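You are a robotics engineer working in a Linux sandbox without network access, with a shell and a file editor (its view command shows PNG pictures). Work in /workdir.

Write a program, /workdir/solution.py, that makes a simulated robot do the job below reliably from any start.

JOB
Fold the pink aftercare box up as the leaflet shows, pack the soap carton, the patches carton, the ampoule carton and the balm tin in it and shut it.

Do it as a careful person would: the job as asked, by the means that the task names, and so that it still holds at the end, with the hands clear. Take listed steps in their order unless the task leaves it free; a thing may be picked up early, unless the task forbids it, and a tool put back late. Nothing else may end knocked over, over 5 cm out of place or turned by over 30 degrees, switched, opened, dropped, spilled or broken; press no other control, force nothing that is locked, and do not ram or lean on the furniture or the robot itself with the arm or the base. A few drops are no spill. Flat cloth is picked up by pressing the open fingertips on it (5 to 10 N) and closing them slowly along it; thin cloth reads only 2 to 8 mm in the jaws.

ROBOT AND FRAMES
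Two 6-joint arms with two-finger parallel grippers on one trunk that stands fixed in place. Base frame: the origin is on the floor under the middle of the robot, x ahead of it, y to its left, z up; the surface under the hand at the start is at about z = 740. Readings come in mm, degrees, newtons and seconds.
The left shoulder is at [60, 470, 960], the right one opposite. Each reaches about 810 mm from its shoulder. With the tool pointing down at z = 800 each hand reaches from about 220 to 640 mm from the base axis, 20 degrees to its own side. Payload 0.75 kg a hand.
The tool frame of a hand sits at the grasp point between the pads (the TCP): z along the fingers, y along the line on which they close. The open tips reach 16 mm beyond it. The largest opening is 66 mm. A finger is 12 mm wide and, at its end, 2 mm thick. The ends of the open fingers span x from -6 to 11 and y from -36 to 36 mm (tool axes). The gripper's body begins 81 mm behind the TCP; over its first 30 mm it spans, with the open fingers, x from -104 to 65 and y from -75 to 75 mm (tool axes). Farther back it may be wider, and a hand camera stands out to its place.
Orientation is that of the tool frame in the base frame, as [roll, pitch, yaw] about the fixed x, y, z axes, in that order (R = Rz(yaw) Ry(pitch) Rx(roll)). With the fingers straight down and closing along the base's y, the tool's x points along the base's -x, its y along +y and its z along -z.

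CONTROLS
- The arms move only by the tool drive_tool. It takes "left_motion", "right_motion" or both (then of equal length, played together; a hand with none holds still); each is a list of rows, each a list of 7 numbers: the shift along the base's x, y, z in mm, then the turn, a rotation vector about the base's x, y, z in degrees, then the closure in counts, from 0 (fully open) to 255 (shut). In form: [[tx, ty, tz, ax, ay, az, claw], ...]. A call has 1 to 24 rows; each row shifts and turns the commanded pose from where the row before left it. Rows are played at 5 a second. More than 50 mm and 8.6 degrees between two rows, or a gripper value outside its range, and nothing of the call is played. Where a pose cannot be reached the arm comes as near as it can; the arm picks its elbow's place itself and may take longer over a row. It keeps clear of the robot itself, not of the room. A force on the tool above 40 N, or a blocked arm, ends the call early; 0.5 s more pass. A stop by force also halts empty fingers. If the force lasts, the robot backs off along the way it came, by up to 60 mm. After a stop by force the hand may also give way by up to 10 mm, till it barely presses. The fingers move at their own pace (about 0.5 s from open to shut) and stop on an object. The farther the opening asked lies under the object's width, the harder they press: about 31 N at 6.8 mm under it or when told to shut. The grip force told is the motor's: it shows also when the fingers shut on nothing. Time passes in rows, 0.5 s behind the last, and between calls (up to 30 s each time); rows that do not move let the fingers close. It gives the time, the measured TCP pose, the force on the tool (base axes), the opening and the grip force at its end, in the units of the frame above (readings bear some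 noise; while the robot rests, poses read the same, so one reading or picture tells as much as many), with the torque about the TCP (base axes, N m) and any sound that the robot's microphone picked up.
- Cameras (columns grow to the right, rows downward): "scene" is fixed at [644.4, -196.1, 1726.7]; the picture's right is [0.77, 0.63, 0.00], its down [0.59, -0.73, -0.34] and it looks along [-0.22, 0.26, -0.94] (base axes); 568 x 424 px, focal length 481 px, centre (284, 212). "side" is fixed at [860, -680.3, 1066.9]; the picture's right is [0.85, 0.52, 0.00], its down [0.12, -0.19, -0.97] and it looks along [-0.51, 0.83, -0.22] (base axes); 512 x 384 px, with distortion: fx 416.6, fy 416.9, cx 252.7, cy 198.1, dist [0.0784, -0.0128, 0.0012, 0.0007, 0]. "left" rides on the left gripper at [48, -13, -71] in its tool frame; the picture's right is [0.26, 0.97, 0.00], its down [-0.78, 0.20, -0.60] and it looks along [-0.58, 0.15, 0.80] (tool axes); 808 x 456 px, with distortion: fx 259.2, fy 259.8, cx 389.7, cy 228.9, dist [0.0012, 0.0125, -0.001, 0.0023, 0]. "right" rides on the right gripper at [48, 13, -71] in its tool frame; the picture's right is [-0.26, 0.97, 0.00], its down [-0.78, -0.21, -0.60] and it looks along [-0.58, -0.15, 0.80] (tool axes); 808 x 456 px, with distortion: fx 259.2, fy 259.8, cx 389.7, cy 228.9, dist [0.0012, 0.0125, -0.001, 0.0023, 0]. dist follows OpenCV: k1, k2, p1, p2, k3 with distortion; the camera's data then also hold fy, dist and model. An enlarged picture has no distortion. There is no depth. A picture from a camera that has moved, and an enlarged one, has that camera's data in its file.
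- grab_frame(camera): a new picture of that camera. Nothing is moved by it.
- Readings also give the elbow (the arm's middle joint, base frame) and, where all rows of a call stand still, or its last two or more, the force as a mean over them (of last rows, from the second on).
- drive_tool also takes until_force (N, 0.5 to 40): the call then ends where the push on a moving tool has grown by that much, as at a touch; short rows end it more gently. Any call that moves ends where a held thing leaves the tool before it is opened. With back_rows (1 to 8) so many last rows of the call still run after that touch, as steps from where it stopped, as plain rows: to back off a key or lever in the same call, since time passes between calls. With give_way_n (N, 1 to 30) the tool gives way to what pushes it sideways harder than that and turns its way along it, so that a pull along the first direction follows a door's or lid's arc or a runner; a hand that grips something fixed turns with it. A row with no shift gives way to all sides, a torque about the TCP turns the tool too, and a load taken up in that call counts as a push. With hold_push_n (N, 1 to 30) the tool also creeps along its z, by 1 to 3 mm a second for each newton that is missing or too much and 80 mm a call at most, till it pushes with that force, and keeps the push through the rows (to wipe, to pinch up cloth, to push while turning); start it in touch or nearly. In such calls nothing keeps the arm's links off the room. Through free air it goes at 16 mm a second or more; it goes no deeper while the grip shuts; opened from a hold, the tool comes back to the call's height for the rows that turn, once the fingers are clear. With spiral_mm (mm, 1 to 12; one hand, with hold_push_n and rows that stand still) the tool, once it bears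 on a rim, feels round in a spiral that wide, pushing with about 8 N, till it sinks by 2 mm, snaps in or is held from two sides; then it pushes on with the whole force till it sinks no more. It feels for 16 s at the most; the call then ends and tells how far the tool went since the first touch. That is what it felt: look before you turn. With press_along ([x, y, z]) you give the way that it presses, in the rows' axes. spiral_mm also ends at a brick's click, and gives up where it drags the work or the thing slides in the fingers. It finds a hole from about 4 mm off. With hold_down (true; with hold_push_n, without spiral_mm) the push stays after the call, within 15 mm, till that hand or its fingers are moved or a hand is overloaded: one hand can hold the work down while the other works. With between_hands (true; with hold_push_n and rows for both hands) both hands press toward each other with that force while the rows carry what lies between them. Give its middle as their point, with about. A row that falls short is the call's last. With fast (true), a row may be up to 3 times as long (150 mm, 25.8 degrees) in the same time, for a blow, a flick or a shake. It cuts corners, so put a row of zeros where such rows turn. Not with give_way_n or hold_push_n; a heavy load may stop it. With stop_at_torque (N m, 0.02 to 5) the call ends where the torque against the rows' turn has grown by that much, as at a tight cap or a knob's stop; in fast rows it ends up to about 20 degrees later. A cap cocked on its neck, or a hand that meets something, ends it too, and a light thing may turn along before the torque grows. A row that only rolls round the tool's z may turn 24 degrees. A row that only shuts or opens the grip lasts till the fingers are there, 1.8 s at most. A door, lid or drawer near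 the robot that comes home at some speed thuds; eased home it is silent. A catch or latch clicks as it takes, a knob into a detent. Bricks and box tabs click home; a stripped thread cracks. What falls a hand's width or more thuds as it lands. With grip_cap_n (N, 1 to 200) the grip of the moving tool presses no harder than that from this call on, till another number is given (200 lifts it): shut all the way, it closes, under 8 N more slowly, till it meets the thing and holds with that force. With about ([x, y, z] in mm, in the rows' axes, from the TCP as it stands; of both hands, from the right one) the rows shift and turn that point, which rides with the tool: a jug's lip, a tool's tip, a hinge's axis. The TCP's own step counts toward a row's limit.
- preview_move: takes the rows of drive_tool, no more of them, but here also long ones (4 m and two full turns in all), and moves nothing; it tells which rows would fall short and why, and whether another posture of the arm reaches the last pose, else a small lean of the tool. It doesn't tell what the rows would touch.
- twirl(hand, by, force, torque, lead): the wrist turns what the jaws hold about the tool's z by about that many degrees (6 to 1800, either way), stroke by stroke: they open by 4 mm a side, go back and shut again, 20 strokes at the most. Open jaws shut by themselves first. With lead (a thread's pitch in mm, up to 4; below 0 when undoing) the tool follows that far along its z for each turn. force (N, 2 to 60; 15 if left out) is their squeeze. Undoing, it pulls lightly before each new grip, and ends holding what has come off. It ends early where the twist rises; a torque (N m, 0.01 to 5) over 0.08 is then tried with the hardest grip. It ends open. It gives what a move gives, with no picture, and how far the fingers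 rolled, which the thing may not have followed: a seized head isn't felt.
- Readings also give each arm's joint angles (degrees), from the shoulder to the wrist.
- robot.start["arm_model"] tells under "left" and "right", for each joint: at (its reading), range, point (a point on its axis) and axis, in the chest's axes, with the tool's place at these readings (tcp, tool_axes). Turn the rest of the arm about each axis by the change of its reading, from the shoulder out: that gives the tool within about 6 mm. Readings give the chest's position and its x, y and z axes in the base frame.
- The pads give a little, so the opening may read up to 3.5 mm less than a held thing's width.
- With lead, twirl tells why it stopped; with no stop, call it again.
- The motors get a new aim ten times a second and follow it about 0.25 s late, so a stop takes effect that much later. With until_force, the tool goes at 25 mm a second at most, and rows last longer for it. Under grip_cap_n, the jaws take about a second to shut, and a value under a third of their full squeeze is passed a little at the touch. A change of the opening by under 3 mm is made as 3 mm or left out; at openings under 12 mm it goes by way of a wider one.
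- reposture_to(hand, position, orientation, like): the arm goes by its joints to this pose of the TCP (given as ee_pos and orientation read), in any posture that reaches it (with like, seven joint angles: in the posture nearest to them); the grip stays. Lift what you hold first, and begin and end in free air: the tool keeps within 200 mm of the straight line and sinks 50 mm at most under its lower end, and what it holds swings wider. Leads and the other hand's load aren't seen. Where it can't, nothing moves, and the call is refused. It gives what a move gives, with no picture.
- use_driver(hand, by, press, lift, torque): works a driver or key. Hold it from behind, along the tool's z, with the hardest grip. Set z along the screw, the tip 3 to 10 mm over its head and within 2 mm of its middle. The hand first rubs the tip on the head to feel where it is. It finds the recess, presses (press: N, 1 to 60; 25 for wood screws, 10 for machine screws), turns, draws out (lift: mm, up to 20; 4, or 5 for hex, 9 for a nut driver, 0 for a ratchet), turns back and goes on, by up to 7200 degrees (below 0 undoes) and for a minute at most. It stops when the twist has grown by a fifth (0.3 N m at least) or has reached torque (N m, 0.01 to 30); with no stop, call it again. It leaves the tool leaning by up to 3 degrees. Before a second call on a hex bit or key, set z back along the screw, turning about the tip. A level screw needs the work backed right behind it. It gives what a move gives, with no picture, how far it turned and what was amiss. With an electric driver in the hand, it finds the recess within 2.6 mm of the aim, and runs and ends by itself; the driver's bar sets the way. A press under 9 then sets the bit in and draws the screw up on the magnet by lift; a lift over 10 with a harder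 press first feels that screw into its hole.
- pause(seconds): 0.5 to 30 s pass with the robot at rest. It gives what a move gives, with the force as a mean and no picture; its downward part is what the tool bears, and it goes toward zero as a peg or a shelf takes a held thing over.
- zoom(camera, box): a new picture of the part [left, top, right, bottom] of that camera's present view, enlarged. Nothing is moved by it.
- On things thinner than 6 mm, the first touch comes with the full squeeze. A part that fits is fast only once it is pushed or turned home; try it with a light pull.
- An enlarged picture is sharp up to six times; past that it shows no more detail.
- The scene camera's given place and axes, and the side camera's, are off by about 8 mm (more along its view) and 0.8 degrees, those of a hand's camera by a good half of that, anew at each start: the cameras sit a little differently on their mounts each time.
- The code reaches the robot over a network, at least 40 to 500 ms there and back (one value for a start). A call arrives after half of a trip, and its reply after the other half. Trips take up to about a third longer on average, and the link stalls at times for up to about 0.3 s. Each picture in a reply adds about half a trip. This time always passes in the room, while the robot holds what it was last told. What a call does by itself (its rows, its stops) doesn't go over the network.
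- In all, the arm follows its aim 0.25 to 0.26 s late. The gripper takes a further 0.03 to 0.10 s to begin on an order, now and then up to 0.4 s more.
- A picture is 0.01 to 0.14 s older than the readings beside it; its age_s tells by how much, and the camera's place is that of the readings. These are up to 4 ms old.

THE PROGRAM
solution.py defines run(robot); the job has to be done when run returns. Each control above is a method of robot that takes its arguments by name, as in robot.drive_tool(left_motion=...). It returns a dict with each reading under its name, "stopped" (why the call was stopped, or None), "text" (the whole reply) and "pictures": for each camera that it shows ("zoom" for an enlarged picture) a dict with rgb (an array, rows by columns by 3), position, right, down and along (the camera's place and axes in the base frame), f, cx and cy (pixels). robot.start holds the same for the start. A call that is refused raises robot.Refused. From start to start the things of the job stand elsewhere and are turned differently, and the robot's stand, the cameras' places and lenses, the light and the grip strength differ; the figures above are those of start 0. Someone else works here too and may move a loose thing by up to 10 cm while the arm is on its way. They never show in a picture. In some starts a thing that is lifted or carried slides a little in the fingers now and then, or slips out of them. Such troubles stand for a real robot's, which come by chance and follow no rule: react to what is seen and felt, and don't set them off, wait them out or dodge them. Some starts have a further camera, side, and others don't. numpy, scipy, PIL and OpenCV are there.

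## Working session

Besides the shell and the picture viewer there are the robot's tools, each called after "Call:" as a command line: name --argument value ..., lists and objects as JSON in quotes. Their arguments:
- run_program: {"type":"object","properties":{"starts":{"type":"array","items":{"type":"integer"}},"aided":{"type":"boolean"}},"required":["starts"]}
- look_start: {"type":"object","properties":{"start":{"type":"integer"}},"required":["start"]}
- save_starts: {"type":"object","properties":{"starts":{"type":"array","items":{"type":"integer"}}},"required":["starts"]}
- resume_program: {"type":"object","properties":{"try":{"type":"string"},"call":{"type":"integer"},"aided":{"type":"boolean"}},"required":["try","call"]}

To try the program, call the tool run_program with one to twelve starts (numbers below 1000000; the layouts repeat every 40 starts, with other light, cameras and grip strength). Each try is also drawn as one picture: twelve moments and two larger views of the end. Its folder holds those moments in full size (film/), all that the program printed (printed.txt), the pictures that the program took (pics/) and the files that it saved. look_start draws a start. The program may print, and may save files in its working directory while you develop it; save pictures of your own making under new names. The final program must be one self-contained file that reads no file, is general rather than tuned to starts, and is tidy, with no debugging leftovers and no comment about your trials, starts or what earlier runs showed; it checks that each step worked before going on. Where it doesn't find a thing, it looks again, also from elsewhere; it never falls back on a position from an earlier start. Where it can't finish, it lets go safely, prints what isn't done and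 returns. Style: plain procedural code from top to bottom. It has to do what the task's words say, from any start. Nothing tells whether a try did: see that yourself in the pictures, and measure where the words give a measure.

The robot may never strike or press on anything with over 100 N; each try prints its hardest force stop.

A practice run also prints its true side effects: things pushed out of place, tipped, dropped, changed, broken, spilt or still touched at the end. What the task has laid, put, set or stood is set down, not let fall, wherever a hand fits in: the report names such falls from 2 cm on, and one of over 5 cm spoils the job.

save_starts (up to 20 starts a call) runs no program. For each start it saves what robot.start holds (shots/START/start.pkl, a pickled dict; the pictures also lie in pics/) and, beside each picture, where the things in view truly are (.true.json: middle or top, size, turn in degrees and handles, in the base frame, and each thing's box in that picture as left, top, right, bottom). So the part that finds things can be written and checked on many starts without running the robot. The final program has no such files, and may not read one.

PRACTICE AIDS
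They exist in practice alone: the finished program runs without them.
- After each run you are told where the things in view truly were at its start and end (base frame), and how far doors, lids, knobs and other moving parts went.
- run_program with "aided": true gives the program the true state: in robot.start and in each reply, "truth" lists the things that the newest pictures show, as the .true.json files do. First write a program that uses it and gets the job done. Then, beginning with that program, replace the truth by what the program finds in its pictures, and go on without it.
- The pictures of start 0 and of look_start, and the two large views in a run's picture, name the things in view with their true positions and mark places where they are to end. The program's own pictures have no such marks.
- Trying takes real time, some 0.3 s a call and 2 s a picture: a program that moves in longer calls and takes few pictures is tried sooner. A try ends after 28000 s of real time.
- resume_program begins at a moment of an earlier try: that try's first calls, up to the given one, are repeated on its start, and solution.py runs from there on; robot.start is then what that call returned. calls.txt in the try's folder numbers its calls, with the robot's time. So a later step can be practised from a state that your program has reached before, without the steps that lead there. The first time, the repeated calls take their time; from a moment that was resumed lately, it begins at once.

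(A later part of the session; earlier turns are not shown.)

```bash
cd /workdir && cat prog/a_geometry.py prog/c_motion.py
```

```text
"""Folds the pink mailer box, packs the four items into it and shuts it.

Lengths are in mm, forces in N, and angles in degrees unless they are joint angles (radians).
The box frame has its origin under the middle of the box's floor, x to the right, y toward the
lid and z up. The hand cameras are fitted to a model of the hinged card; that gives the box frame
as the looking arm sees it, and the angle of every crease.
"""
import re
from collections import namedtuple
from functools import partial
from itertools import islice

import cv2
import numpy as np
from scipy.ndimage import map_coordinates
from scipy.spatial.transform import Rotation

HANDS = ('left', 'right')
TABLE = 740.0
UP = np.array([0.0, 0.0, 1.0])

state = {}   # the robot, its newest readings and what is known of the box and the items
arms = {}    # for each hand: kinematics, calibration and where it was last sent


class Trouble(Exception):
    """A step did not work out."""


class Slip(Trouble):
    """A held item has slipped out of the fingers."""


# ---------------------------------------------------------------- geometry

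def unit(v):
    v = np.asarray(v, float)
    return v / np.linalg.norm(v)


def sind(a):
    return np.sin(np.radians(a))


def cosd(a):
    return np.cos(np.radians(a))


def rotation(vector):
    """The matrix of a rotation vector (radians)."""
    angle = np.sqrt(vector @ vector)
    if angle < 1e-12:
        return np.eye(3)
    x, y, z = vector / angle
    K = np.array([[0, -z, y], [z, 0, -x], [-y, x, 0]])
    return np.eye(3) + np.sin(angle) * K + (1 - np.cos(angle)) * K @ K


def rotation_vector(R):
    return Rotation.from_matrix(R).as_rotvec()


def turned(axis, degrees):
    return rotation(np.radians(degrees) * np.asarray(axis, float))


def orthonormal(columns):
    U, _, Vt = np.linalg.svd(np.array(columns, float).T)
    return U @ Vt


def tool_axes(z, x):
    """The tool's orientation with its fingers along z and its x axis as near to x as can be."""
    z = unit(z)
    x = unit(np.asarray(x, float) - z * np.dot(x, z))
    return np.array([x, np.cross(z, x), z]).T


def lean(toward_x, toward_y):
    """The direction of fingers that point down, and by these angles toward x and y."""
    return unit([np.tan(np.radians(toward_x)), np.tan(np.radians(toward_y)), -1])


def flat_frame(x, y, yaw):
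    return turned(UP, yaw), np.array([x, y, TABLE])


def yaw_of(R):
    return np.degrees(np.arctan2(R[1, 0], R[0, 0]))


# ---------------------------------------------------------------- arm kinematics

JOINTS = [0, 1, 3, 4, 5, 6]   # the readings hold one more joint, which never moves


def arm_model(start, hand):
    model = start['arm_model'][hand]
    chest = np.array([0, 0, 960.0])
    return dict(at=np.radians(model['at'])[JOINTS], range=np.radians(model['range'])[JOINTS],
                point=np.array(model['point'])[JOINTS] + chest,
                axis=np.array([unit(model['axis'][j]) for j in JOINTS]),
                tcp=np.array(model['tcp']) + chest, R=orthonormal(model['tool_axes']))


def chain(model, q):
    """The tool's place and orientation, the Jacobian and a point on each joint's axis."""
    R, t = np.eye(3), np.zeros(3)
    axes, points = np.empty((6, 3)), np.empty((6, 3))
    for j, (axis, point) in enumerate(zip(model['axis'], model['point'])):
        axes[j], points[j] = R @ axis, R @ point + t
        turn = rotation(axis * (q[j] - model['at'][j]))
        t = t + R @ (point - turn @ point)
        R = R @ turn
    p = R @ model['tcp'] + t
    return p, R @ model['R'], np.vstack([np.cross(axes, p - points).T, axes.T]), points


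def solve_joints(model, p, R, q):
    """The joint angles near q that give this pose, and by how much they miss it."""
    q = np.array(q, float)
    weight = np.array([1, 1, 1, 200, 200, 200.0])
    for _ in range(60):
        p_now, R_now, J, _ = chain(model, q)
        error = np.r_[p - p_now, rotation_vector(R @ R_now.T)] * weight
        if np.abs(error).max() < 0.01:
            break
        J = J * weight[:, None]
        step = np.linalg.solve(J.T @ J + 4 * np.eye(6), J.T @ error)
        q = np.clip(q + step * min(1, 0.4 / np.abs(step).max()), *model['range'].T)
    return q, np.linalg.norm(error)


def gravity_torque(model, q):
    """What the arm's own weight puts on each joint, in N m."""
    p, R, J, at = chain(model, q)
    masses = [(0.8, (at[1] + at[2]) / 2, 2), (0.45, (at[2] + at[3]) / 2, 3),
              (0.45, 0.7 * at[4] + 0.3 * at[3], 4), (0.15, at[5], 5),
              (0.75, p - 115 * R[:, 2] - 10 * R[:, 0], 6)]
    torque = np.zeros(6)
    for mass, centre, n in masses:
        arm = centre - at[:n]
        torque[:n] += 9.81e-3 * mass * (J[4, :n] * arm[:, 0] - J[3, :n] * arm[:, 1])
    return torque


# ---------------------------------------------------------------- the card

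CARD = 2.5


def both_halves(half):
    return half + [(-x, y) for x, y in half[::-1]]


def mirrored(outline):
    return [(-x, y) for x, y in outline[::-1]]


def ear_outline(sx, sy):
    points = [(88.9, 63.3), (134.2, 63.3), (134.2, 102.5), (124.3, 122.1), (88.9, 122.1)]
    return [(sx * x, sy * y) for x, y in points][::sx * sy]


SIDE = [(86.5, -63.3), (136.2, -63.3), (136.2, 63.3), (86.5, 63.3)]
WING = [(82.2, 124.3), (90, 126), (98.7, 131.8), (107, 141), (116.3, 155.6), (123.8, 171.1),
        (123.8, 217.2), (82.2, 234.2)]

# name: (parent, a point on the crease, the direction away from the crease, outline when flat)
PANELS = {
    'floor': (None, None, None, both_halves([(86.5, -66.5), (86.5, 66.5)])),
    'left side': ('floor', (-86.5, 0), (-1, 0), mirrored(SIDE)),
    'right side': ('floor', (86.5, 0), (1, 0), SIDE),
    'left front ear': ('left side', (0, -63.3), (0, -1), ear_outline(-1, -1)),
    'right front ear': ('right side', (0, -63.3), (0, -1), ear_outline(1, -1)),
    'left back ear': ('left side', (0, 63.3), (0, 1), ear_outline(-1, 1)),
    'right back ear': ('right side', (0, 63.3), (0, 1), ear_outline(1, 1)),
    'front wall': ('floor', (0, -66.5), (0, -1), both_halves([(87.3, -117.7), (87.3, -66.5)])),
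    'wall top': ('front wall', (0, -117.7), (0, -1), both_halves([(83, -124.5), (83, -117.7)])),
    'inner wall': ('wall top', (0, -124.5), (0, -1), both_halves(
        [(29.5, -173), (32.3, -176), (62.3, -176), (65, -173), (80, -173), (83, -124.5)])),
    'back wall': ('floor', (0, 66.5), (0, 1), both_halves([(85.8, 66.5), (85.8, 117.5)])),
    'lid': ('back wall', (0, 117.5), (0, 1), both_halves([(82.2, 117.5), (82.2, 240.7)])),
    'left wing': ('lid', (-82.2, 0), (-1, 0), mirrored(WING)),
    'right wing': ('lid', (82.2, 0), (1, 0), WING),
    'flap': ('lid', (0, 240.7), (0, 1), both_halves([(76.3, 240.7), (64.7, 283.7)])),
}
NAMES = list(PANELS)
CREASE_AXIS = {name: np.cross([*panel[2], 0], UP) for name, panel in PANELS.items() if panel[0]}


def ancestry(name):
    return [name] + ancestry(PANELS[name][0]) if name else []


# MOVES_WITH[i, j]: panel i moves when crease j is folded
MOVES_WITH = np.array([[other in ancestry(name) for other in NAMES] for name in NAMES])


def panel_frames(angles):
    """For each panel, the rotation and shift that take its flat points into the box frame."""
    R, t = np.empty((len(NAMES), 3, 3)), np.empty((len(NAMES), 3))
    R[0], t[0] = np.eye(3), UP * CARD / 2
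    for i, name in enumerate(NAMES[1:], 1):
        parent, point = NAMES.index(PANELS[name][0]), np.array([*PANELS[name][1], 0])
        fold = turned(CREASE_AXIS[name], angles[name])
        R[i], t[i] = R[parent] @ fold, t[parent] + R[parent] @ (point - fold @ point)
    return R, t


def blank_map():
    """A map of the flat blank at 4 pixels a mm that holds each panel's number, else -1."""
    numbers = np.full((2000, 1200), -1, np.int16)
    for i, panel in enumerate(PANELS.values()):
        corners = np.round((np.array(panel[3]) + (150, 200)) * 4).astype(np.int32)
        cv2.fillPoly(numbers, [corners], i)
    return numbers


BLANK_MAP = blank_map()


def panel_at(xy):
    column = np.clip((xy[..., 0] + 150) * 4 + 0.5, 0, 1199).astype(int)
    row = np.clip((xy[..., 1] + 200) * 4 + 0.5, 0, 1999).astype(int)
    return BLANK_MAP[row, column]


def outline_samples():
    """Points along all outlines: their panel, flat place, outward normal, and whether it is a cut."""
    panel, place, normal = [], [], []
    for i, (_, _, _, outline) in enumerate(PANELS.values()):
        for a, b in zip(np.array(outline, float), np.roll(outline, -1, axis=0)):
            length = np.linalg.norm(b - a)
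            if length < 7.5:
                continue
            along = (b - a) / length
            for s in np.linspace(2.5, length - 2.5, int(length / 4) + 1):
                panel.append(i)
                place.append([*(a + s * along), 0])
                normal.append([along[1], -along[0], 0])
    place, normal = np.array(place), np.array(normal)
    return np.array(panel), place, normal, panel_at(place + normal) < 0


def face_samples():
    """Points all over the faces: their panel and flat place."""
    place = np.array([(x, y, 0) for x in np.arange(-132, 133, 12.0) for y in np.arange(-170, 283, 12.0)])
    panel = panel_at(place)
    return panel[panel >= 0], place[panel >= 0]


EDGE_PANEL, EDGE_PLACE, EDGE_NORMAL, EDGE_CUT = outline_samples()
FACE_PANEL, FACE_PLACE = face_samples()


def placed(frames, panel, points):
    return np.einsum('nij,nj->ni', frames[0][panel], points) + frames[1][panel]


def first_hit(frames, eye, rays, panels=range(len(NAMES))):
    """The number of the panel that each ray from the eye meets first, else -1."""
    hit, depth = np.full(len(rays), -1), np.full(len(rays), np.inf)
    for i in panels:
        origin, way = (eye - frames[1][i]) @ frames[0][i], rays @ frames[0][i]
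        s = (np.sign(origin[2]) * CARD / 2 - origin[2]) / (way[:, 2] + 1e-9)
        nearer = (s > 0) & (s < depth) & (panel_at(origin[:2] + s[:, None] * way[:, :2]) == i)
        hit[nearer], depth[nearer] = i, s[nearer]
    return hit



# ---------------------------------------------------------------- moving

# p and R: the tool in the base frame; width: the gap between the tips; load: the force and torque
# that it is to exert; squeeze: how far under that width the jaws are told to shut
Pose = namedtuple('Pose', 'p R width load squeeze')

BASE = (np.eye(3), np.zeros(3))
OPEN = 66.0
SHUT = 66.0   # as a squeeze: all the way
TIP = np.array([4.0, 0.0, 16.0])   # the middle of the shut tips, in the tool's axes
SHOULDER = {'left': np.array([60, 470, 960.0]), 'right': np.array([60, -470, 960.0])}

# The joints are soft, so each command leads its aim by what the joint will fall short.
SAG = np.radians([0, 0.15, 0.1, 0.6, 0.55, 0])            # per N m of the arm's own weight
YIELD = np.radians([0.72, 0.22, 0.27, 1.5, 0.62, 5])      # per N m of load
FRICTION = np.radians([0.24, 0.8, 0.6, 0.2, 0.2, 0.42])   # against the way it moves

# The looks refine one estimate: each joint's lasting offset from its reading (degrees), a nudge
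# on top of it that holds only near the present posture, and the box's x, y and yaw.
OFFSETS = {'left': slice(0, 6), 'right': slice(6, 12)}
NUDGES = {'left': slice(12, 18), 'right': slice(18, 24)}
PLACE = slice(24, 27)
OFFSET_SPREAD = (1, 0.5, 0.5, 2, 1.5, 2)
NUDGE_SPREAD = (0.15, 0.2, 0.3, 0.25, 0.3, 0.3)


def note_halt(hand):
    """After a halt the hand is held about where it is, and later rows count from there."""
    arm, q = arms[hand], read_joints(hand)
    arm.update(sent=chain(arm['model'], q - SAG * gravity_torque(arm['model'], q))[:2], adrift=True)


def note(reply):
    """Keeps the newest readings, counts the clicks that were heard, and notices when a held item is gone."""
    state['readings'] = reply
    state['clicks'] += sum(line.count('click') for line in reply['text'].splitlines() if line.startswith('heard'))
    if reply['stopped']:
        for hand in HANDS:
            note_halt(hand)
    name = arms['right']['holds']
    if name and reading('right', 'gripper_width') < 8:
        arms['right']['holds'] = None
        for hand in HANDS:
            take_stock(hand)
        state['items'][name] = state['items'][name][0], np.array([*read_pose('right')[0][:2], TABLE])
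        raise Slip(f'the {name} has slipped out of the fingers')


def reading(hand, name):
    return state['readings'][f'{hand}_{name}']


def read_pose(hand):
    R = Rotation.from_euler('xyz', reading(hand, 'orientation'), degrees=True).as_matrix()
    return np.array(reading(hand, 'ee_pos')), R


def read_joints(hand):
    q = np.radians(reading(hand, 'joint angles'))[JOINTS]
    return solve_joints(arms[hand]['model'], *read_pose(hand), q)[0]


def joint_error(hand):
    """By how much the joints truly stand off their readings."""
    return np.radians(state['estimate'][OFFSETS[hand]] + state['estimate'][NUDGES[hand]])


def true_joints(hand):
    return read_joints(hand) + joint_error(hand)


def forget(part, spread):
    """Makes this part of the estimate as uncertain as the spread says."""
    covariance = state['covariance']
    covariance[part], covariance[:, part] = 0, 0
    covariance[part, part] = np.diag(np.square(spread))


def tip_offset(width, finger):
    """A fingertip in the tool's axes: finger is 1 or -1, along the tool's y, or 0 for the middle."""
    return TIP + (0, finger * width / 2, 0)


def pose(tip, z, x, width=0.0, finger=0, push=(0, 0, 0), squeeze=0.0, frame=None):
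    """The pose that puts a fingertip at this place, fingers along z, and pushes there with that force.

    Places and directions are in the box frame, unless another is given.
    """
    R_frame, t_frame = frame or state['box']
    R, force = R_frame @ tool_axes(z, x), R_frame @ push
    offset = R @ tip_offset(width, finger)
    return Pose(t_frame + R_frame @ tip - offset, R, width, np.r_[force, np.cross(offset, force)] / 1000, squeeze)


def reaching_pose(hand, tip, width=0.0, push=(0, 0, 0), least=0):
    """The pose that puts the tips at this point of the base frame, leaning as far as the reach demands."""
    outward = (tip - SHOULDER[hand]) * (1, 1, 0)
    tilt = max(least, np.degrees(np.arcsin(np.clip((np.linalg.norm(outward) - 560) / 221, 0, 0.7))))
    z = sind(tilt) * unit(outward) - cosd(tilt) * UP
    return pose(tip + UP * 5 * sind(tilt), z, -outward, width, push=push, frame=BASE)


def tip_now(hand, finger=0):
    """Where a fingertip is, in the box frame."""
    p, R = chain(arms[hand]['model'], true_joints(hand))[:2]
    tip = p + R @ tip_offset(reading(hand, 'gripper_width'), finger)
    return (tip - state['box'][1]) @ state['box'][0]


def commands_for(hand, path, speed, rows=None):
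    """The poses and claw counts to command, five a second, so that the hand follows this path."""
    arm, commands = arms[hand], []
    for end in path:
        start = arm['aim']
        turn = rotation_vector(end.R @ start.R.T)
        # the joints do not all lag alike, so a hand that presses hard has to turn slowly
        spin = 35 if np.linalg.norm(end.load[:3]) < 0.0075 else 15
        seconds = max(np.linalg.norm(end.p - start.p) / speed, np.degrees(np.linalg.norm(turn)) / spin,
                      abs(end.width - start.width) / min(120, 0.7 * speed),
                      100 * np.linalg.norm(end.load[:3] - start.load[:3]))
        count = rows or max(1, int(np.ceil(5 * seconds - 0.001)))
        for share in np.arange(1, count + 1) / count:
            q, miss = solve_joints(arm['model'], start.p + share * (end.p - start.p),
                                   rotation(share * turn) @ start.R, arm['q'])
            if miss > 1:
                raise Trouble(f'the {hand} hand cannot reach a pose')
            load = start.load + share * (end.load - start.load)
            loaded = q - joint_error(hand) + YIELD * (chain(arm['model'], q)[2].T @ load)
            arm['way'] = np.clip(arm['way'] + np.degrees(loaded - arm['loaded']) / 0.15, -1, 1)
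            arm['q'], arm['loaded'] = q, loaded
            arm['command'] = loaded - SAG * gravity_torque(arm['model'], q) + FRICTION * arm['way']
            asked = 0 if arm['holds'] else start.width + share * (end.width - start.width) - end.squeeze
            commands.append((*chain(arm['model'], arm['command'])[:2], round(255 * np.clip(1 - asked / OPEN, 0, 1))))
        arm['aim'] = end
    return commands


def take_stock(hand):
    """Lets the next move begin where the hand has got to."""
    arm = arms[hand]
    arm['q'] = arm['loaded'] = true_joints(hand)
    arm['aim'] = Pose(*chain(arm['model'], arm['q'])[:2], reading(hand, 'gripper_width'), np.zeros(6), 0)


def rows_for(hand, poses):
    """The rows of steps through these poses, and where each of them ends."""
    p, R = arms[hand]['sent']
    rows, ends = [], []
    for p_next, R_next, claw in poses:
        step = np.r_[p_next - p, np.degrees(rotation_vector(R_next @ R.T))]
        step /= max(1, np.linalg.norm(step[:3]) / 49, np.linalg.norm(step[3:]) / 8.5)
        p, R = p + step[:3], rotation(np.radians(step[3:])) @ R
        rows.append([*step.tolist(), int(claw)])
        ends.append((p, R))
    return rows, ends


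def play(commands, **options):
    """Sends the commanded poses to the robot. A row that falls short ends a call; after a near miss the rest follow."""
    first, count, missed = 0, max(len(poses) for poses in commands.values()), 0
    while first < count:
        motions, ends, played = {}, {}, min(24, count - first)
        for hand, poses in commands.items():
            part = [poses[min(i, len(poses) - 1)] for i in range(first, first + played)]
            motions[f'{hand}_motion'], ends[hand] = rows_for(hand, part)
            arms[hand]['last'] = part[-1]
        reply = state['robot'].drive_tool(**motions, **options)
        for hand, row, miss in re.findall(r'(left|right) hand out of reach.*?row (\d+).*?short by (\d+)', reply['text']):
            arms[hand]['adrift'] = True
            played, missed = min(played, int(row)), missed + max(2, int(miss))
        for hand in commands:
            arms[hand]['sent'] = ends[hand][played - 1]
        note(reply)
        if missed > 12:
            for hand in commands:
                note_halt(hand)
            raise Trouble('a hand is hindered by the robot itself')
        if reply['stopped']:
            if 'left the tool' not in reply['stopped']:
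                raise Trouble(reply['stopped'])
            played = max(0, int(re.search(r'row (\d+)', reply['stopped']).group(1)) - 1)
            for hand in set(HANDS) - set(commands):
                play({hand: [arms[hand]['last']]})
            if arms['right']['holds']:
                wait(1)
        first += played


def go(speed=120, cap=None, **paths):
    """Moves one hand or both through poses, at that many mm a second, with the grip capped."""
    options = {'grip_cap_n': cap} if cap else {}
    play({hand: commands_for(hand, path if isinstance(path, list) else [path], speed)
          for hand, path in paths.items()}, **options)


def off_aim(hand):
    return chain(arms[hand]['model'], true_joints(hand))[0] - arms[hand]['aim'].p


def bear_down(hand, path, speed, most=14):
    """Follows the path pose by pose, pushes the harder the more the hand has stayed behind, and waits for it."""
    extra = np.zeros(3)
    for target in path:
        for _ in range(12):
            go(speed, **{hand: [target._replace(load=target.load + np.r_[extra / 1000, 0, 0, 0])] * 3})
            off = off_aim(hand)
            extra = np.clip(extra - off * (0.15, 0.15, 0.4), (-4, -4, -most), (4, 4, 0))
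            if off[2] < 3.5:
                break
        else:
            raise Trouble(f'the {hand} hand meets resistance')


def wait(seconds):
    note(state['robot'].pause(seconds=seconds))


def set_command(hand, p, R):
    """Gives the arm an absolute pose, from which later rows count. For free air only."""
    angles = Rotation.from_matrix(R).as_euler('xyz', degrees=True)
    note(state['robot'].reposture_to(hand=hand, position=p.tolist(), orientation=angles.tolist(),
                                     like=reading(hand, 'joint angles')))
    arms[hand].update(sent=(p, R), adrift=False)


def resync(hand):
    """After a stop the robot counts its rows from a pose that is known only roughly."""
    if arms[hand]['adrift']:
        set_command(hand, *arms[hand]['sent'])


def posture(hand, target):
    """The joint angles for this pose with the forearm and the wrist rolled least, and their miss."""
    side = 1 if hand == 'left' else -1
    tries = [solve_joints(arms[hand]['model'], target.p, target.R, [0.7 * side, 0.5, 1.6, forearm, 1.0, wrist])
             for forearm in (0, -1.2, 1.2) for wrist in (-2, 0, 2)]
    return min(tries, key=lambda found: 100 * found[1] + np.abs(found[0]) @ (0, 0, 0, 1, 0, 0.3) + 5 * (found[0][4] < 0))


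def within_reach(hand, target):
    """Whether the arm gets there easily, with the hand clear of the robot's stand."""
    q, miss = posture(hand, target)
    return miss < 1 and q[1] < 1.13 and q[2] > 0.45 and 0.25 < q[4] < 2.1 and target.p[0] > 205


def travel(hand, target):
    """Goes through free air in an arch, and by the joints, which keeps clear of the wrist's singularity."""
    resync(hand)
    arm = arms[hand]
    start, (end, miss) = arm['q'], posture(hand, target)
    if miss > 1:
        raise Trouble(f'the {hand} hand cannot reach a pose')
    shares = np.linspace(0, 1, int(np.abs(end - start).max() / 0.1) + 3)[1:]
    arch = np.array([0, -min(0.09, 0.3 * np.abs(end - start)[:3].max()), 0, 0, 0, 0])
    state['estimate'][NUDGES[hand]] = 0
    forget(NUDGES[hand], NUDGE_SPREAD)
    path = [chain(arm['model'], start + share * (end - start) + np.sin(np.pi * share) * arch) for share in shares]
    go(200, **{hand: [Pose(p, R, target.width, np.zeros(6), target.squeeze) for p, R, _, _ in path]})


def rise(hand, height):
    """Lifts the tips straight up to this height over the table, if they are lower."""
    aim = arms[hand]['aim']
    lowest = min((aim.p + aim.R @ tip_offset(aim.width, finger))[2] for finger in (1, -1))
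    if lowest < TABLE + height:
        go(**{hand: aim._replace(p=aim.p + UP * (TABLE + height - lowest), load=np.zeros(6))})
    resync(hand)


def park(hand):
    side = 1 if hand == 'left' else -1
    travel(hand, Pose(np.array([330, 280 * side, 1000.0]), tool_axes(-UP, (-1, 0, 0)), OPEN, np.zeros(6), 0))


def start_up(robot):
    state.update(robot=robot, readings=robot.start, clicks=0, estimate=np.zeros(27), covariance=np.zeros((27, 27)),
                 angles=dict.fromkeys(NAMES[1:], 0.0), guesses=(), items={})
    arms.update({hand: dict(model=arm_model(robot.start, hand), way=np.zeros(6), holds=None) for hand in HANDS})
    for hand, arm in arms.items():
        side = 1 if hand == 'left' else -1
        forget(OFFSETS[hand], OFFSET_SPREAD)
        p, R = np.array([330, 280 * side, 1000.0]), tool_axes(-UP, (-1, 0, 0))
        set_command(hand, p, R)
        arm['q'] = arm['loaded'] = read_joints(hand)
        arm.update(aim=Pose(p, R, OPEN, np.zeros(6), 0), last=(p, R, 0))
        arm['mount'] = (orthonormal([(0.256 * side, 0.9667, 0), (-0.7757, 0.2053 * side, -0.5968),
                                     (-0.5769, 0.1527 * side, 0.8024)]), np.array([48, -12.4 * side, -71.0]))
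```

```bash
cd /workdir && cat prog/d_looking.py prog/e_flat.py
```

```text
# ---------------------------------------------------------------- looking with the hands

# The finger on the tool's +y side, with y counted from half the opening: three straight stretches
# of its outline as the hand's camera sees it (both ends, and the way out), and its bulk.
FINGER_OUTLINE = [((9.2, 2.5, 14), (13.2, 11.1, -6), (1, 0.3, 0.3)),
                  ((6.9, -0.5, 16), (1.1, -0.5, 16), (0, -1, 0.3)),
                  ((-1.9, -0.2, 13), (-16.7, 3.8, -29), (-0.5, -1, 0))]
FINGER_BULK = np.array([(8.8, -0.5, 16), (-0.8, -0.5, 16), (8.8, 1.6, 16), (18, 22, -30), (-17, 4, -30),
                        (-23, 5.5, -47), (-23, 26, -47), (24, 26, -47)])


def hand_view(hand):
    """A new picture from this hand's camera, with the fingers and what they hold taken out of it."""
    picture = state['robot'].grab_frame(camera=hand)['pictures'][hand]
    p, R = chain(arms[hand]['model'], true_joints(hand))[:2]
    R_mount, t_mount = arms[hand]['mount']
    view = make_view(picture, R @ R_mount, p + R @ t_mount)
    half = reading(hand, 'gripper_width') / 2
    bulks = [(FINGER_BULK + (0, half, 0)) * (1, finger, 1) for finger in (1, -1)]
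    if arms[hand]['holds']:
        bulks.append(np.array([TIP + (x, y, z) for x in (-40, 40) for y in (-half - 3, half + 3) for z in (-15, 10)]))
    mask = np.zeros(view['open'].shape, np.uint8)
    for points in bulks:
        pixels = to_pixels(view, (points - t_mount) @ R_mount)[0]
        cv2.fillConvexPoly(mask, cv2.convexHull(np.round(pixels).astype(np.int32)), 1)
    hide(view, mask)
    view['clear'] = 1.0 - cv2.dilate(mask, np.ones((5, 5), np.uint8))
    return view


def fit_mount(hand, view):
    """Finds how the camera sits on the hand from the outline of the open fingers."""
    points, along, outward = [], [], []
    for finger in (1, -1):
        for a, b, out in FINGER_OUTLINE:
            line = (np.linspace(a, b, 11) + (0, OPEN / 2, 0)) * (1, finger, 1)
            points += list(line)
            along += [unit(line[1] - line[0])] * len(line)
            outward += [np.multiply(out, (1, finger, 1))] * len(line)
    points, along, outward = np.array(points), np.array(along), np.array(outward)
    R0, t0 = arms[hand]['mount']
    normals = edge_normals(view, (points - t0) @ R0, along @ R0, outward @ R0)[2]
    shifts = np.mgrid[-16:17:2, -16:17:2, -16:17:2].reshape(3, -1).T
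    pixels = to_pixels(view, (points - t0 - shifts[:, None]) @ R0)[0]
    light = np.log(view['light'] + 20)
    contrast = np.clip(sample(light, pixels + 4 * normals) - sample(light, pixels - 4 * normals), -1, 0.8)
    change = np.r_[shifts[contrast.sum(1).argmax()], np.zeros(3)]
    stiffness = 1 / np.array([5, 5, 5, 0.3, 0.3, 0.3]) ** 2
    for reach in (7, 4, 3, 3):
        R, t = rotation(np.radians(change[3:])) @ R0, t0 + change[:3]
        pixels, _, normals = edge_normals(view, (points - t) @ R, along @ R, outward @ R)
        offset, rise = find_steps(-view['light'], np.ones_like(light), pixels, normals, reach)
        gradient = normal_gradient(view, (points - t) @ R, normals) @ R.T
        J = -np.c_[gradient, np.radians(np.cross(points - t, gradient))]
        step, _, miss = robust_step(J, offset, 1.0 * (rise > 25), reach, stiffness, change)
        change += step
    if np.mean((rise > 25) & (np.abs(miss) < 1)) < 0.8:
        return False
    arms[hand]['mount'] = rotation(np.radians(change[3:])) @ R0, t0 + change[:3]
    return True


def facing_pose(hand, target, distance, forward, sideways, roll):
    """The pose whose camera has this point in the clear, at that distance.

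    The fingers lean away from the shoulder and to the left by these angles, and are rolled about their line.
    """
    outward = unit((target - SHOULDER[hand]) * (1, 1, 0))
    z = np.array([outward, np.cross(UP, outward), UP]).T @ lean(forward, sideways)
    R = tool_axes(z, turned(UP, roll) @ -outward)
    eye = target - distance * R @ unit((-0.28, 0, 1))
    return Pose(eye - R @ (48, 0, -71), R, OPEN, np.zeros(6), 0)


def weigh_in(hand, fit, still):
    """Refines the estimate by one sighting of the box, which must lie flat on the table.

    still says that the box has not been touched since the last look. Returns whether the sighting made sense.
    """
    R, t = fit['box']
    if not still:
        forget(PLACE, (30, 30, 15))
    box = state['box'] if still else flat_frame(t[0], t[1], yaw_of(R))
    p, _, J, _ = chain(arms[hand]['model'], true_joints(hand))
    H = np.zeros((6, 27))
    H[:, OFFSETS[hand]] = H[:, NUDGES[hand]] = np.vstack([np.radians(J[:3] + np.cross(J[3:].T, t - p).T), J[3:]])
    H[[0, 1, 5], PLACE] = -np.eye(3)
    miss = np.r_[t - box[1], np.degrees(rotation_vector(R @ box[0].T))]
    axes = np.kron(np.eye(2), R)
    noise = 0.25 * axes @ fit['covariance'] @ axes.T + np.diag([0.1] * 3 + [0.005] * 3)
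    trust = np.linalg.inv(H @ state['covariance'] @ H.T + noise)
    if miss @ trust @ miss > 60:
        return still and weigh_in(hand, fit, False)
    gain = state['covariance'] @ H.T @ trust
    state['estimate'][PLACE] = *box[1][:2], yaw_of(box[0])
    state['estimate'] -= gain @ miss
    state['covariance'] -= gain @ H @ state['covariance']
    state['box'] = flat_frame(*state['estimate'][PLACE])
    return True


def creases_for(name, angle, share=0.1):
    """The creases' angles when a panel has been folded till it stays at this angle.

    The inner wall hangs on two creases, which share the angle. A side that is folded far bends its ears back.
    """
    if name == 'inner wall':
        return {'wall top': share * angle, name: (1 - share) * angle}
    if name.endswith('side'):
        return {name: angle} | {name.replace('side', f'{end} ear'): min(0, 1.3 * (77 - angle)) for end in ('front', 'back')}
    return {name: angle}


def fold_of(name):
    return state['angles'][name] + state['angles']['wall top'] * (name == 'inner wall')


def around(name, span):
    """Guesses at how far a panel is folded, this much to either side of what was last known."""
    angle = fold_of(name)
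    return [creases_for(name, guess, share) for guess in np.arange(max(min(0, angle), angle - span), angle + span + 1, 10)
            for share in ((0.1, 0.8) if name == 'inner wall' else (1,))]


def see_box(view, guesses, shift, turn, sway):
    """Searches the view for the box, and fits it from each guess at its doubtful creases."""
    angles = state['angles']
    doubtful = [name for name in angles if any(name in guess for guess in guesses)]
    box = search_box(view, state['box'], angles, shift, turn, doubtful) if shift else state['box']
    spreads = {name: 2.0 if abs(angles[name]) > 3 else 0.7 for name in angles} | dict.fromkeys(doubtful, 6.0)
    fits = [fit_box(view, box, angles | guess, spreads, sway) for guess in [{}, *guesses]]
    return max(fits, key=lambda fit: fit['score'])


def look(hand, guesses=(), still=False):
    """Finds the box and the doubtful creases with this hand's camera. Returns whether it did."""
    state['guesses'] = guesses or state['guesses']
    wait(0.5)
    view = hand_view(hand)
    sway = (3.0, 1.0) if state['calibrated'] else (12.0, 4.0)
    for shift, turn in ((12, 5), (0, 0), (125, 45)):
        fit = see_box(view, guesses, shift, turn, sway)
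        if fit['found'] >= 30 and fit['share'] > 0.7 and fit['sure'] < 5 and weigh_in(hand, fit, still):
            state['angles'] = fit['angles']
            return True
    return False


# distance, forward lean, sideways lean and roll for looks from afar
FAR_VIEWS = {'left': [(340, 0, 0, -20), (260, 0, 30, -70), (340, 20, -30, -70), (280, 0, 15, 20), (300, 20, -30, -35)],
             'right': [(260, 20, 0, 35), (340, 35, 30, 35), (300, 30, -15, 0), (260, 35, 15, -20)]}


def far_views(hand):
    """Takes the hand to each of its views from afar that it can reach."""
    for view in FAR_VIEWS[hand]:
        target = state['box'][1] + state['box'][0] @ ((0, 30, 0) if hand == 'left' else (20, -20, 0))
        target = facing_pose(hand, target, *view)
        if within_reach(hand, target):
            travel(hand, target)
            yield


def find_box(hand, guesses=()):
    """Looks for the box from afar, from one place after another."""
    rise(hand, 150)
    if not any(look(hand, guesses) for _ in far_views(hand)):
        raise Trouble('the box is not to be seen')


def box_shift(frame):
    """How far the box lies from this frame, in mm; a degree of turn counts as 2 mm."""
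    return max(np.linalg.norm(state['box'][1] - frame[1]), 2 * abs(yaw_of(frame[0].T @ state['box'][0])))


def approach(hand, hover, guesses=(), still=False):
    """Takes the hand to hover(), a pose over the box, and looks, till the box lies where it was thought."""
    for _ in range(4):
        before = state['box']
        travel(hand, hover())
        if not look(hand, guesses, still):
            find_box(hand, guesses)
        elif box_shift(before) < 20:
            return
    raise Trouble('the box is not to be seen from near')


def calibrate():
    """Finds the blank, how each camera sits on its hand, and the offsets of the joints."""
    state.update(box=flat_frame(340, 125, -45), calibrated=False)
    for hand in HANDS:
        mounted, seen = False, 0
        for _ in far_views(hand):
            wait(0.5)
            mounted = mounted or fit_mount(hand, hand_view(hand))
            seen += mounted and look(hand, still=seen > 0 or hand == 'right')
        park(hand)
        if seen < 2:
            raise Trouble(f'the {hand} camera does not find the blank')
        forget(OFFSETS[hand], np.zeros(6))
    state['calibrated'] = True


# ---------------------------------------------------------------- sliding the blank

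def in_base(frame, point):
    return frame[1] + frame[0] @ point


def drag_forces(spots, goal, press):
    """The sideways force at each spot that overcomes the friction under the two pressed panels."""
    now = state['box']
    corners = np.array([(x, y, 0) for x in (-85, 85) for y in (-66, 66, 118, 240)], float)
    way = np.array([in_base(goal, corner) - in_base(now, corner) for corner in corners]) @ now[0]
    friction = 0.1 * press * way / (np.linalg.norm(way, axis=1)[:, None] + 1)
    lever = (spots['left'] - spots['right']) * (1, 1, 0)
    torque = np.cross(corners - (spots['left'] + spots['right']) / 2, friction).sum(0)[2]
    couple = torque * np.cross(UP, lever) / (lever @ lever)
    return {'left': friction.sum(0) / 2 + couple, 'right': friction.sum(0) / 2 - couple}


def slide_blank(goal, press=11):
    """Both hands press on flat panels and drag the blank toward this frame."""
    now = state['box']
    near = [np.array(spot) for spot in ((40, -95, CARD), (40, -30, CARD), (55, 25, CARD))]
    if state['angles']['right front ear'] > 20:
        near = [np.array(spot) for spot in ((20, -10, CARD), (35, 30, CARD))]
    clear = [spot for spot in near if in_base(now, spot)[0] > 285 and in_base(goal, spot)[0] > 285]
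    spots = {'left': np.array((-30, 200, CARD)), 'right': (clear or near[::-1])[0]}
    forces = drag_forces(spots, goal, press)

    def at(hand, frame, up=0, push=(0, 0, 0)):
        return reaching_pose(hand, in_base(frame, spots[hand]) + UP * up, push=frame[0] @ push)

    for hand in HANDS:
        rise(hand, 90)
    approach('left', lambda: at('left', state['box'], 130)._replace(width=OPEN))
    if box_shift(now) > 20:
        return
    now = state['box']
    travel('right', at('right', now, 90))
    go(**{hand: [at(hand, now, 80), at(hand, now, 12)] for hand in HANDS})
    go(25, **{hand: [at(hand, now), at(hand, now, push=-press * UP)] for hand in HANDS})
    start, end = (np.r_[frame[1][:2], yaw_of(frame[0])] for frame in (now, goal))
    frames = [flat_frame(*place) for place in np.linspace(start, end, int(box_shift(goal) / 6) + 3)]
    play({hand: [command for frame in frames[:1] * 2 + frames + frames[-1:] * 2
                 for command in commands_for(hand, [at(hand, frame, push=forces[hand] - press * UP)], 200, rows=1)]
          for hand in HANDS})
    state['box'] = goal
    go(**{hand: [at(hand, goal, push=-4 * UP), at(hand, goal), at(hand, goal, 90)] for hand in HANDS})


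def arrange(x, y, yaw, leeway=12):
    """Slides the blank till it lies about here."""
    goal = flat_frame(x, y, yaw)
    if box_shift(goal) < leeway:
        return
    for _ in range(6):
        slide_blank(goal)
        approach('left', lambda: reaching_pose('left', in_base(state['box'], (-30, 200, 130)), OPEN))
        if box_shift(goal) < min(leeway, 10):
            return park('right')
    raise Trouble('the blank does not slide into place')


# ---------------------------------------------------------------- folding a panel that lies flat

# How the left hand takes each panel: the point on its crease, the panel's length, which way the
# tool's x runs along the crease, the hand's lean along the crease, and how hard it presses.
PINCHES = {'left side': ((-86.5, 35), 49.7, -1, 0, 19), 'right side': ((86.5, 0), 49.7, 1, 9, 22),
           'inner wall': ((0, -124.5), 48.5, -1, 0, 21), 'flap': ((0, 240.7), 43.2, 1, 0, 22),
           'right wing': ((82.2, 194), 41.8, 1, 11, 22), 'left wing': ((-82.2, 194), 41.8, 1, 0, 18)}


def pinch_axes(name):
    """The way out from the crease, the hand's axes when upright, and which finger is the inner one."""
    _, _, x_sign, along_lean, _ = PINCHES[name]
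    outward = np.array([*PANELS[name][2], 0.0])
    R = tool_axes(-UP, x_sign * np.cross(UP, outward))
    return outward, R @ turned((0, 1, 0), along_lean), -int(np.sign(R[:, 1] @ outward))


def pinch_pose(name, inset, tilt, width, press=0, up=0, squeeze=0):
    """The inner fingertip stands this far inside the crease; the tilt about it raises the outer one."""
    outward, R, inner = pinch_axes(name)
    R = turned(CREASE_AXIS[name], tilt) @ R
    tip = np.array([*PINCHES[name][0], CARD + up]) - inset * outward
    return pose(tip, R[:, 2], R[:, 0], width, inner, -press * UP, squeeze)


def pinch_width(angle, tilt, inset, length):
    """The opening at which the outer finger just touches the panel."""
    edge = np.array([length * cosd(angle) + 1.2 * sind(angle) + inset, length * sind(angle) - 1.2 * cosd(angle) - 1.3])
    height = edge @ (-sind(tilt), cosd(tilt))
    width = edge @ (cosd(tilt), sind(tilt)) - 0.105 * height
    if height > 0:
        width = max(width, (inset * sind(angle) + 1.2 + 1.3 * cosd(angle)) / sind(angle - tilt))
    return width


def level_tilt(name, inset, width):
    """Feels the tilt at which the inner tip stands on the card and the outer one on the table."""
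    inner = pinch_axes(name)[2]
    go(left=[pinch_pose(name, inset - out, 3, width, up=up) for up, out in ((70, 9), (40, 9), (8, 0))])
    go(20, left=[pinch_pose(name, inset, 3, width, press) for press in (0, 12)])
    on_card = tip_now('left', inner)[2]
    lag = tip_now('left', -inner)[2] - on_card - width * sind(3)
    go(20, left=[pinch_pose(name, inset, -2.3, width, 12), pinch_pose(name, inset, -7, width, 12, up=5.3)])
    on_table = tip_now('left', -inner)[2]
    lag += on_table - tip_now('left', inner)[2] + width * sind(7)
    return np.degrees((on_table - on_card - lag / 2) / width) - 0.5


def end_pinch(name, inset, tilt):
    aim = arms['left']['aim']
    go(40, left=[aim._replace(load=aim.load / 2), pinch_pose(name, inset, tilt, OPEN, 8),
                 pinch_pose(name, inset, tilt, OPEN, up=8), pinch_pose(name, inset, 5, OPEN, up=8)])
    go(left=pinch_pose(name, inset, 3, OPEN, up=80))
    resync('left')


def shut_on_edge(name, inset):
    """Holds the blank down with one tip, and shuts the other on the flat panel's cut edge. Returns the opening."""
    _, length, _, _, press = PINCHES[name]
    width = min(65, length + inset + 7)
    tilt = level_tilt(name, inset, width) + 0.4
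    go(20, left=pinch_pose(name, inset, tilt, width, press))
    go(100, cap=13, left=[pinch_pose(name, inset, tilt + more, length + inset, press, squeeze=SHUT)
                         for more in (0, 0, *np.linspace(0, 3.5, 7))])
    return reading('left', 'gripper_width')


def catch_edge(name, inset):
    """Lifts a flat panel by its cut edge, so far that its crease breaks."""
    span = PINCHES[name][1] + inset
    beyond = shut_on_edge(name, inset) - span
    # the tip has to stand on the narrow wall top, or else the wrong one of its two creases breaks
    if name == 'inner wall' and beyond > 3.5:
        end_pinch(name, inset, 5)
        inset -= beyond - 1
        shut_on_edge(name, inset)
    go(left=[pinch_pose(name, inset, 24, span - 1, PINCHES[name][4], squeeze=SHUT),
             pinch_pose(name, inset, 48, span - 5, 15, squeeze=SHUT)])
    if reading('left', 'gripper_width') > span - 20:
        wait(4)
    caught = reading('left', 'gripper_width') > span - 20
    if not caught:
        go(left=pinch_pose(name, inset, 48, span - 5, up=5, squeeze=SHUT))
    end_pinch(name, inset, 48)
    state['angles'].update(creases_for(name, 26.0 if caught else 4.0))


def stroke_plan(angle, goal, inset, length):
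    """Panel angle, hand tilt and opening along a stroke that keeps the outer finger under the panel."""
    height = length * sind(angle - 2) - inset * sind(2)
    top = min(44, np.degrees(np.arcsin(min(1, 0.65 * length / inset))))
    touch = inset * sind(top)
    plan = []
    for now in np.linspace(angle, goal, int(max(0, goal - angle) / 9) + 2):
        least = max(min(height, 22), height - 0.6 * (now - angle))
        tilt = max([2] + [tilt for tilt in np.arange(2, top, 0.5)
                          if length * sind(now - tilt) - inset * sind(tilt) >= least or now - tilt > 90])
        if now > 90 + top:
            tilt = min(tilt, 1 + np.degrees(np.arctan2(touch * sind(now) - 1.2 * cosd(now) - 1.3,
                                                       inset + touch * cosd(now) + 1.2 * sind(now))))
        plan.append((now, tilt, pinch_width(now, tilt, inset, length)))
    return plan


def bend_panel(name, inset, goal):
    """Holds the blank down with one tip, and bends the raised panel on by tilting and shutting the hand."""
    crease, length, _, _, press = PINCHES[name]
    outward, _, inner = pinch_axes(name)
    angle = fold_of(name)
    go(80, left=[pinch_pose(name, inset, 4, OPEN, up=up) for up in (70, 8)])
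    aim = inset + 0.8 * off_aim('left') @ state['box'][0] @ outward
    go(25, left=[pinch_pose(name, aim, 4, OPEN, up=4), pinch_pose(name, aim, 4, OPEN), pinch_pose(name, aim, 2, OPEN, press)])
    inset = felt = (crease - tip_now('left', inner)[:2]) @ outward[:2]
    width = min(65, pinch_width(angle, 2, inset, length))
    if angle < 50:
        go(35, cap=8, left=[pinch_pose(name, inset, 2, width, press, squeeze=8)] * 4)
        extra = reading('left', 'gripper_width') - width
        felt += extra if extra > -5.5 and angle < 40 else 0
    plan = stroke_plan(angle + 8 * (angle >= 40), goal, felt, length)
    while len(plan) > 1:
        part = [step for step in plan[1:] if step[2] > plan[0][2] - 9] or plan[1:2]
        squeeze = 5 if part[0][0] - part[0][1] < 52 else 1
        go(60, cap=8 if part[0][0] < 105 else 11,
           left=[pinch_pose(name, inset, tilt, width, press, squeeze=squeeze) for _, tilt, width in part])
        plan = plan[len(part):]
        reached, tilt, width = plan[0]
        if reading('left', 'gripper_width') > width + 4:
            go(60, left=pinch_pose(name, inset, tilt, reading('left', 'gripper_width'), press, squeeze=squeeze))
            break
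    wait(5)
    end_pinch(name, inset, tilt)
    state['angles'].update(creases_for(name, max(angle, 0.6 * (reached - 3))))


def look_at_panel(name, span=40):
    """Takes the left hand over a panel, to where it shows against the table, and tells whether the box was in place."""
    before = state['box']
    approach('left', lambda: pinch_pose(name, 75, 3, OPEN, up=90), around(name, span))
    return box_shift(before) < 12


def fold_flat(name, rest, place, inset=7):
    """Folds a panel up from the table till it stays at about this angle; place() puts the box right."""
    length = PINCHES[name][1]
    goal, leeway = rest / 0.6 + 3, 4
    for _ in range(12):
        place()
        in_place = look_at_panel(name)
        angle = fold_of(name)
        if angle > rest - leeway:
            return
        if not in_place:
            continue
        if angle < 12:
            catch_edge(name, inset)
        else:
            deep = min(0.72 * length if goal < 145 else length + 4, 58 - length * cosd(angle))
            reach = 75 + 99.4 * deep / length
            bend_panel(name, deep, min(goal, reach))
            leeway += 2.5 * (reach >= goal)
    raise Trouble(f'the {name} does not stay up')


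def fold_left_side():
    fold_flat('left side', 85, lambda: arrange(382, 175, -32, 14))


def fold_right_side():
    fold_flat('right side', 85, lambda: arrange(362, 168, -32, 16))
```

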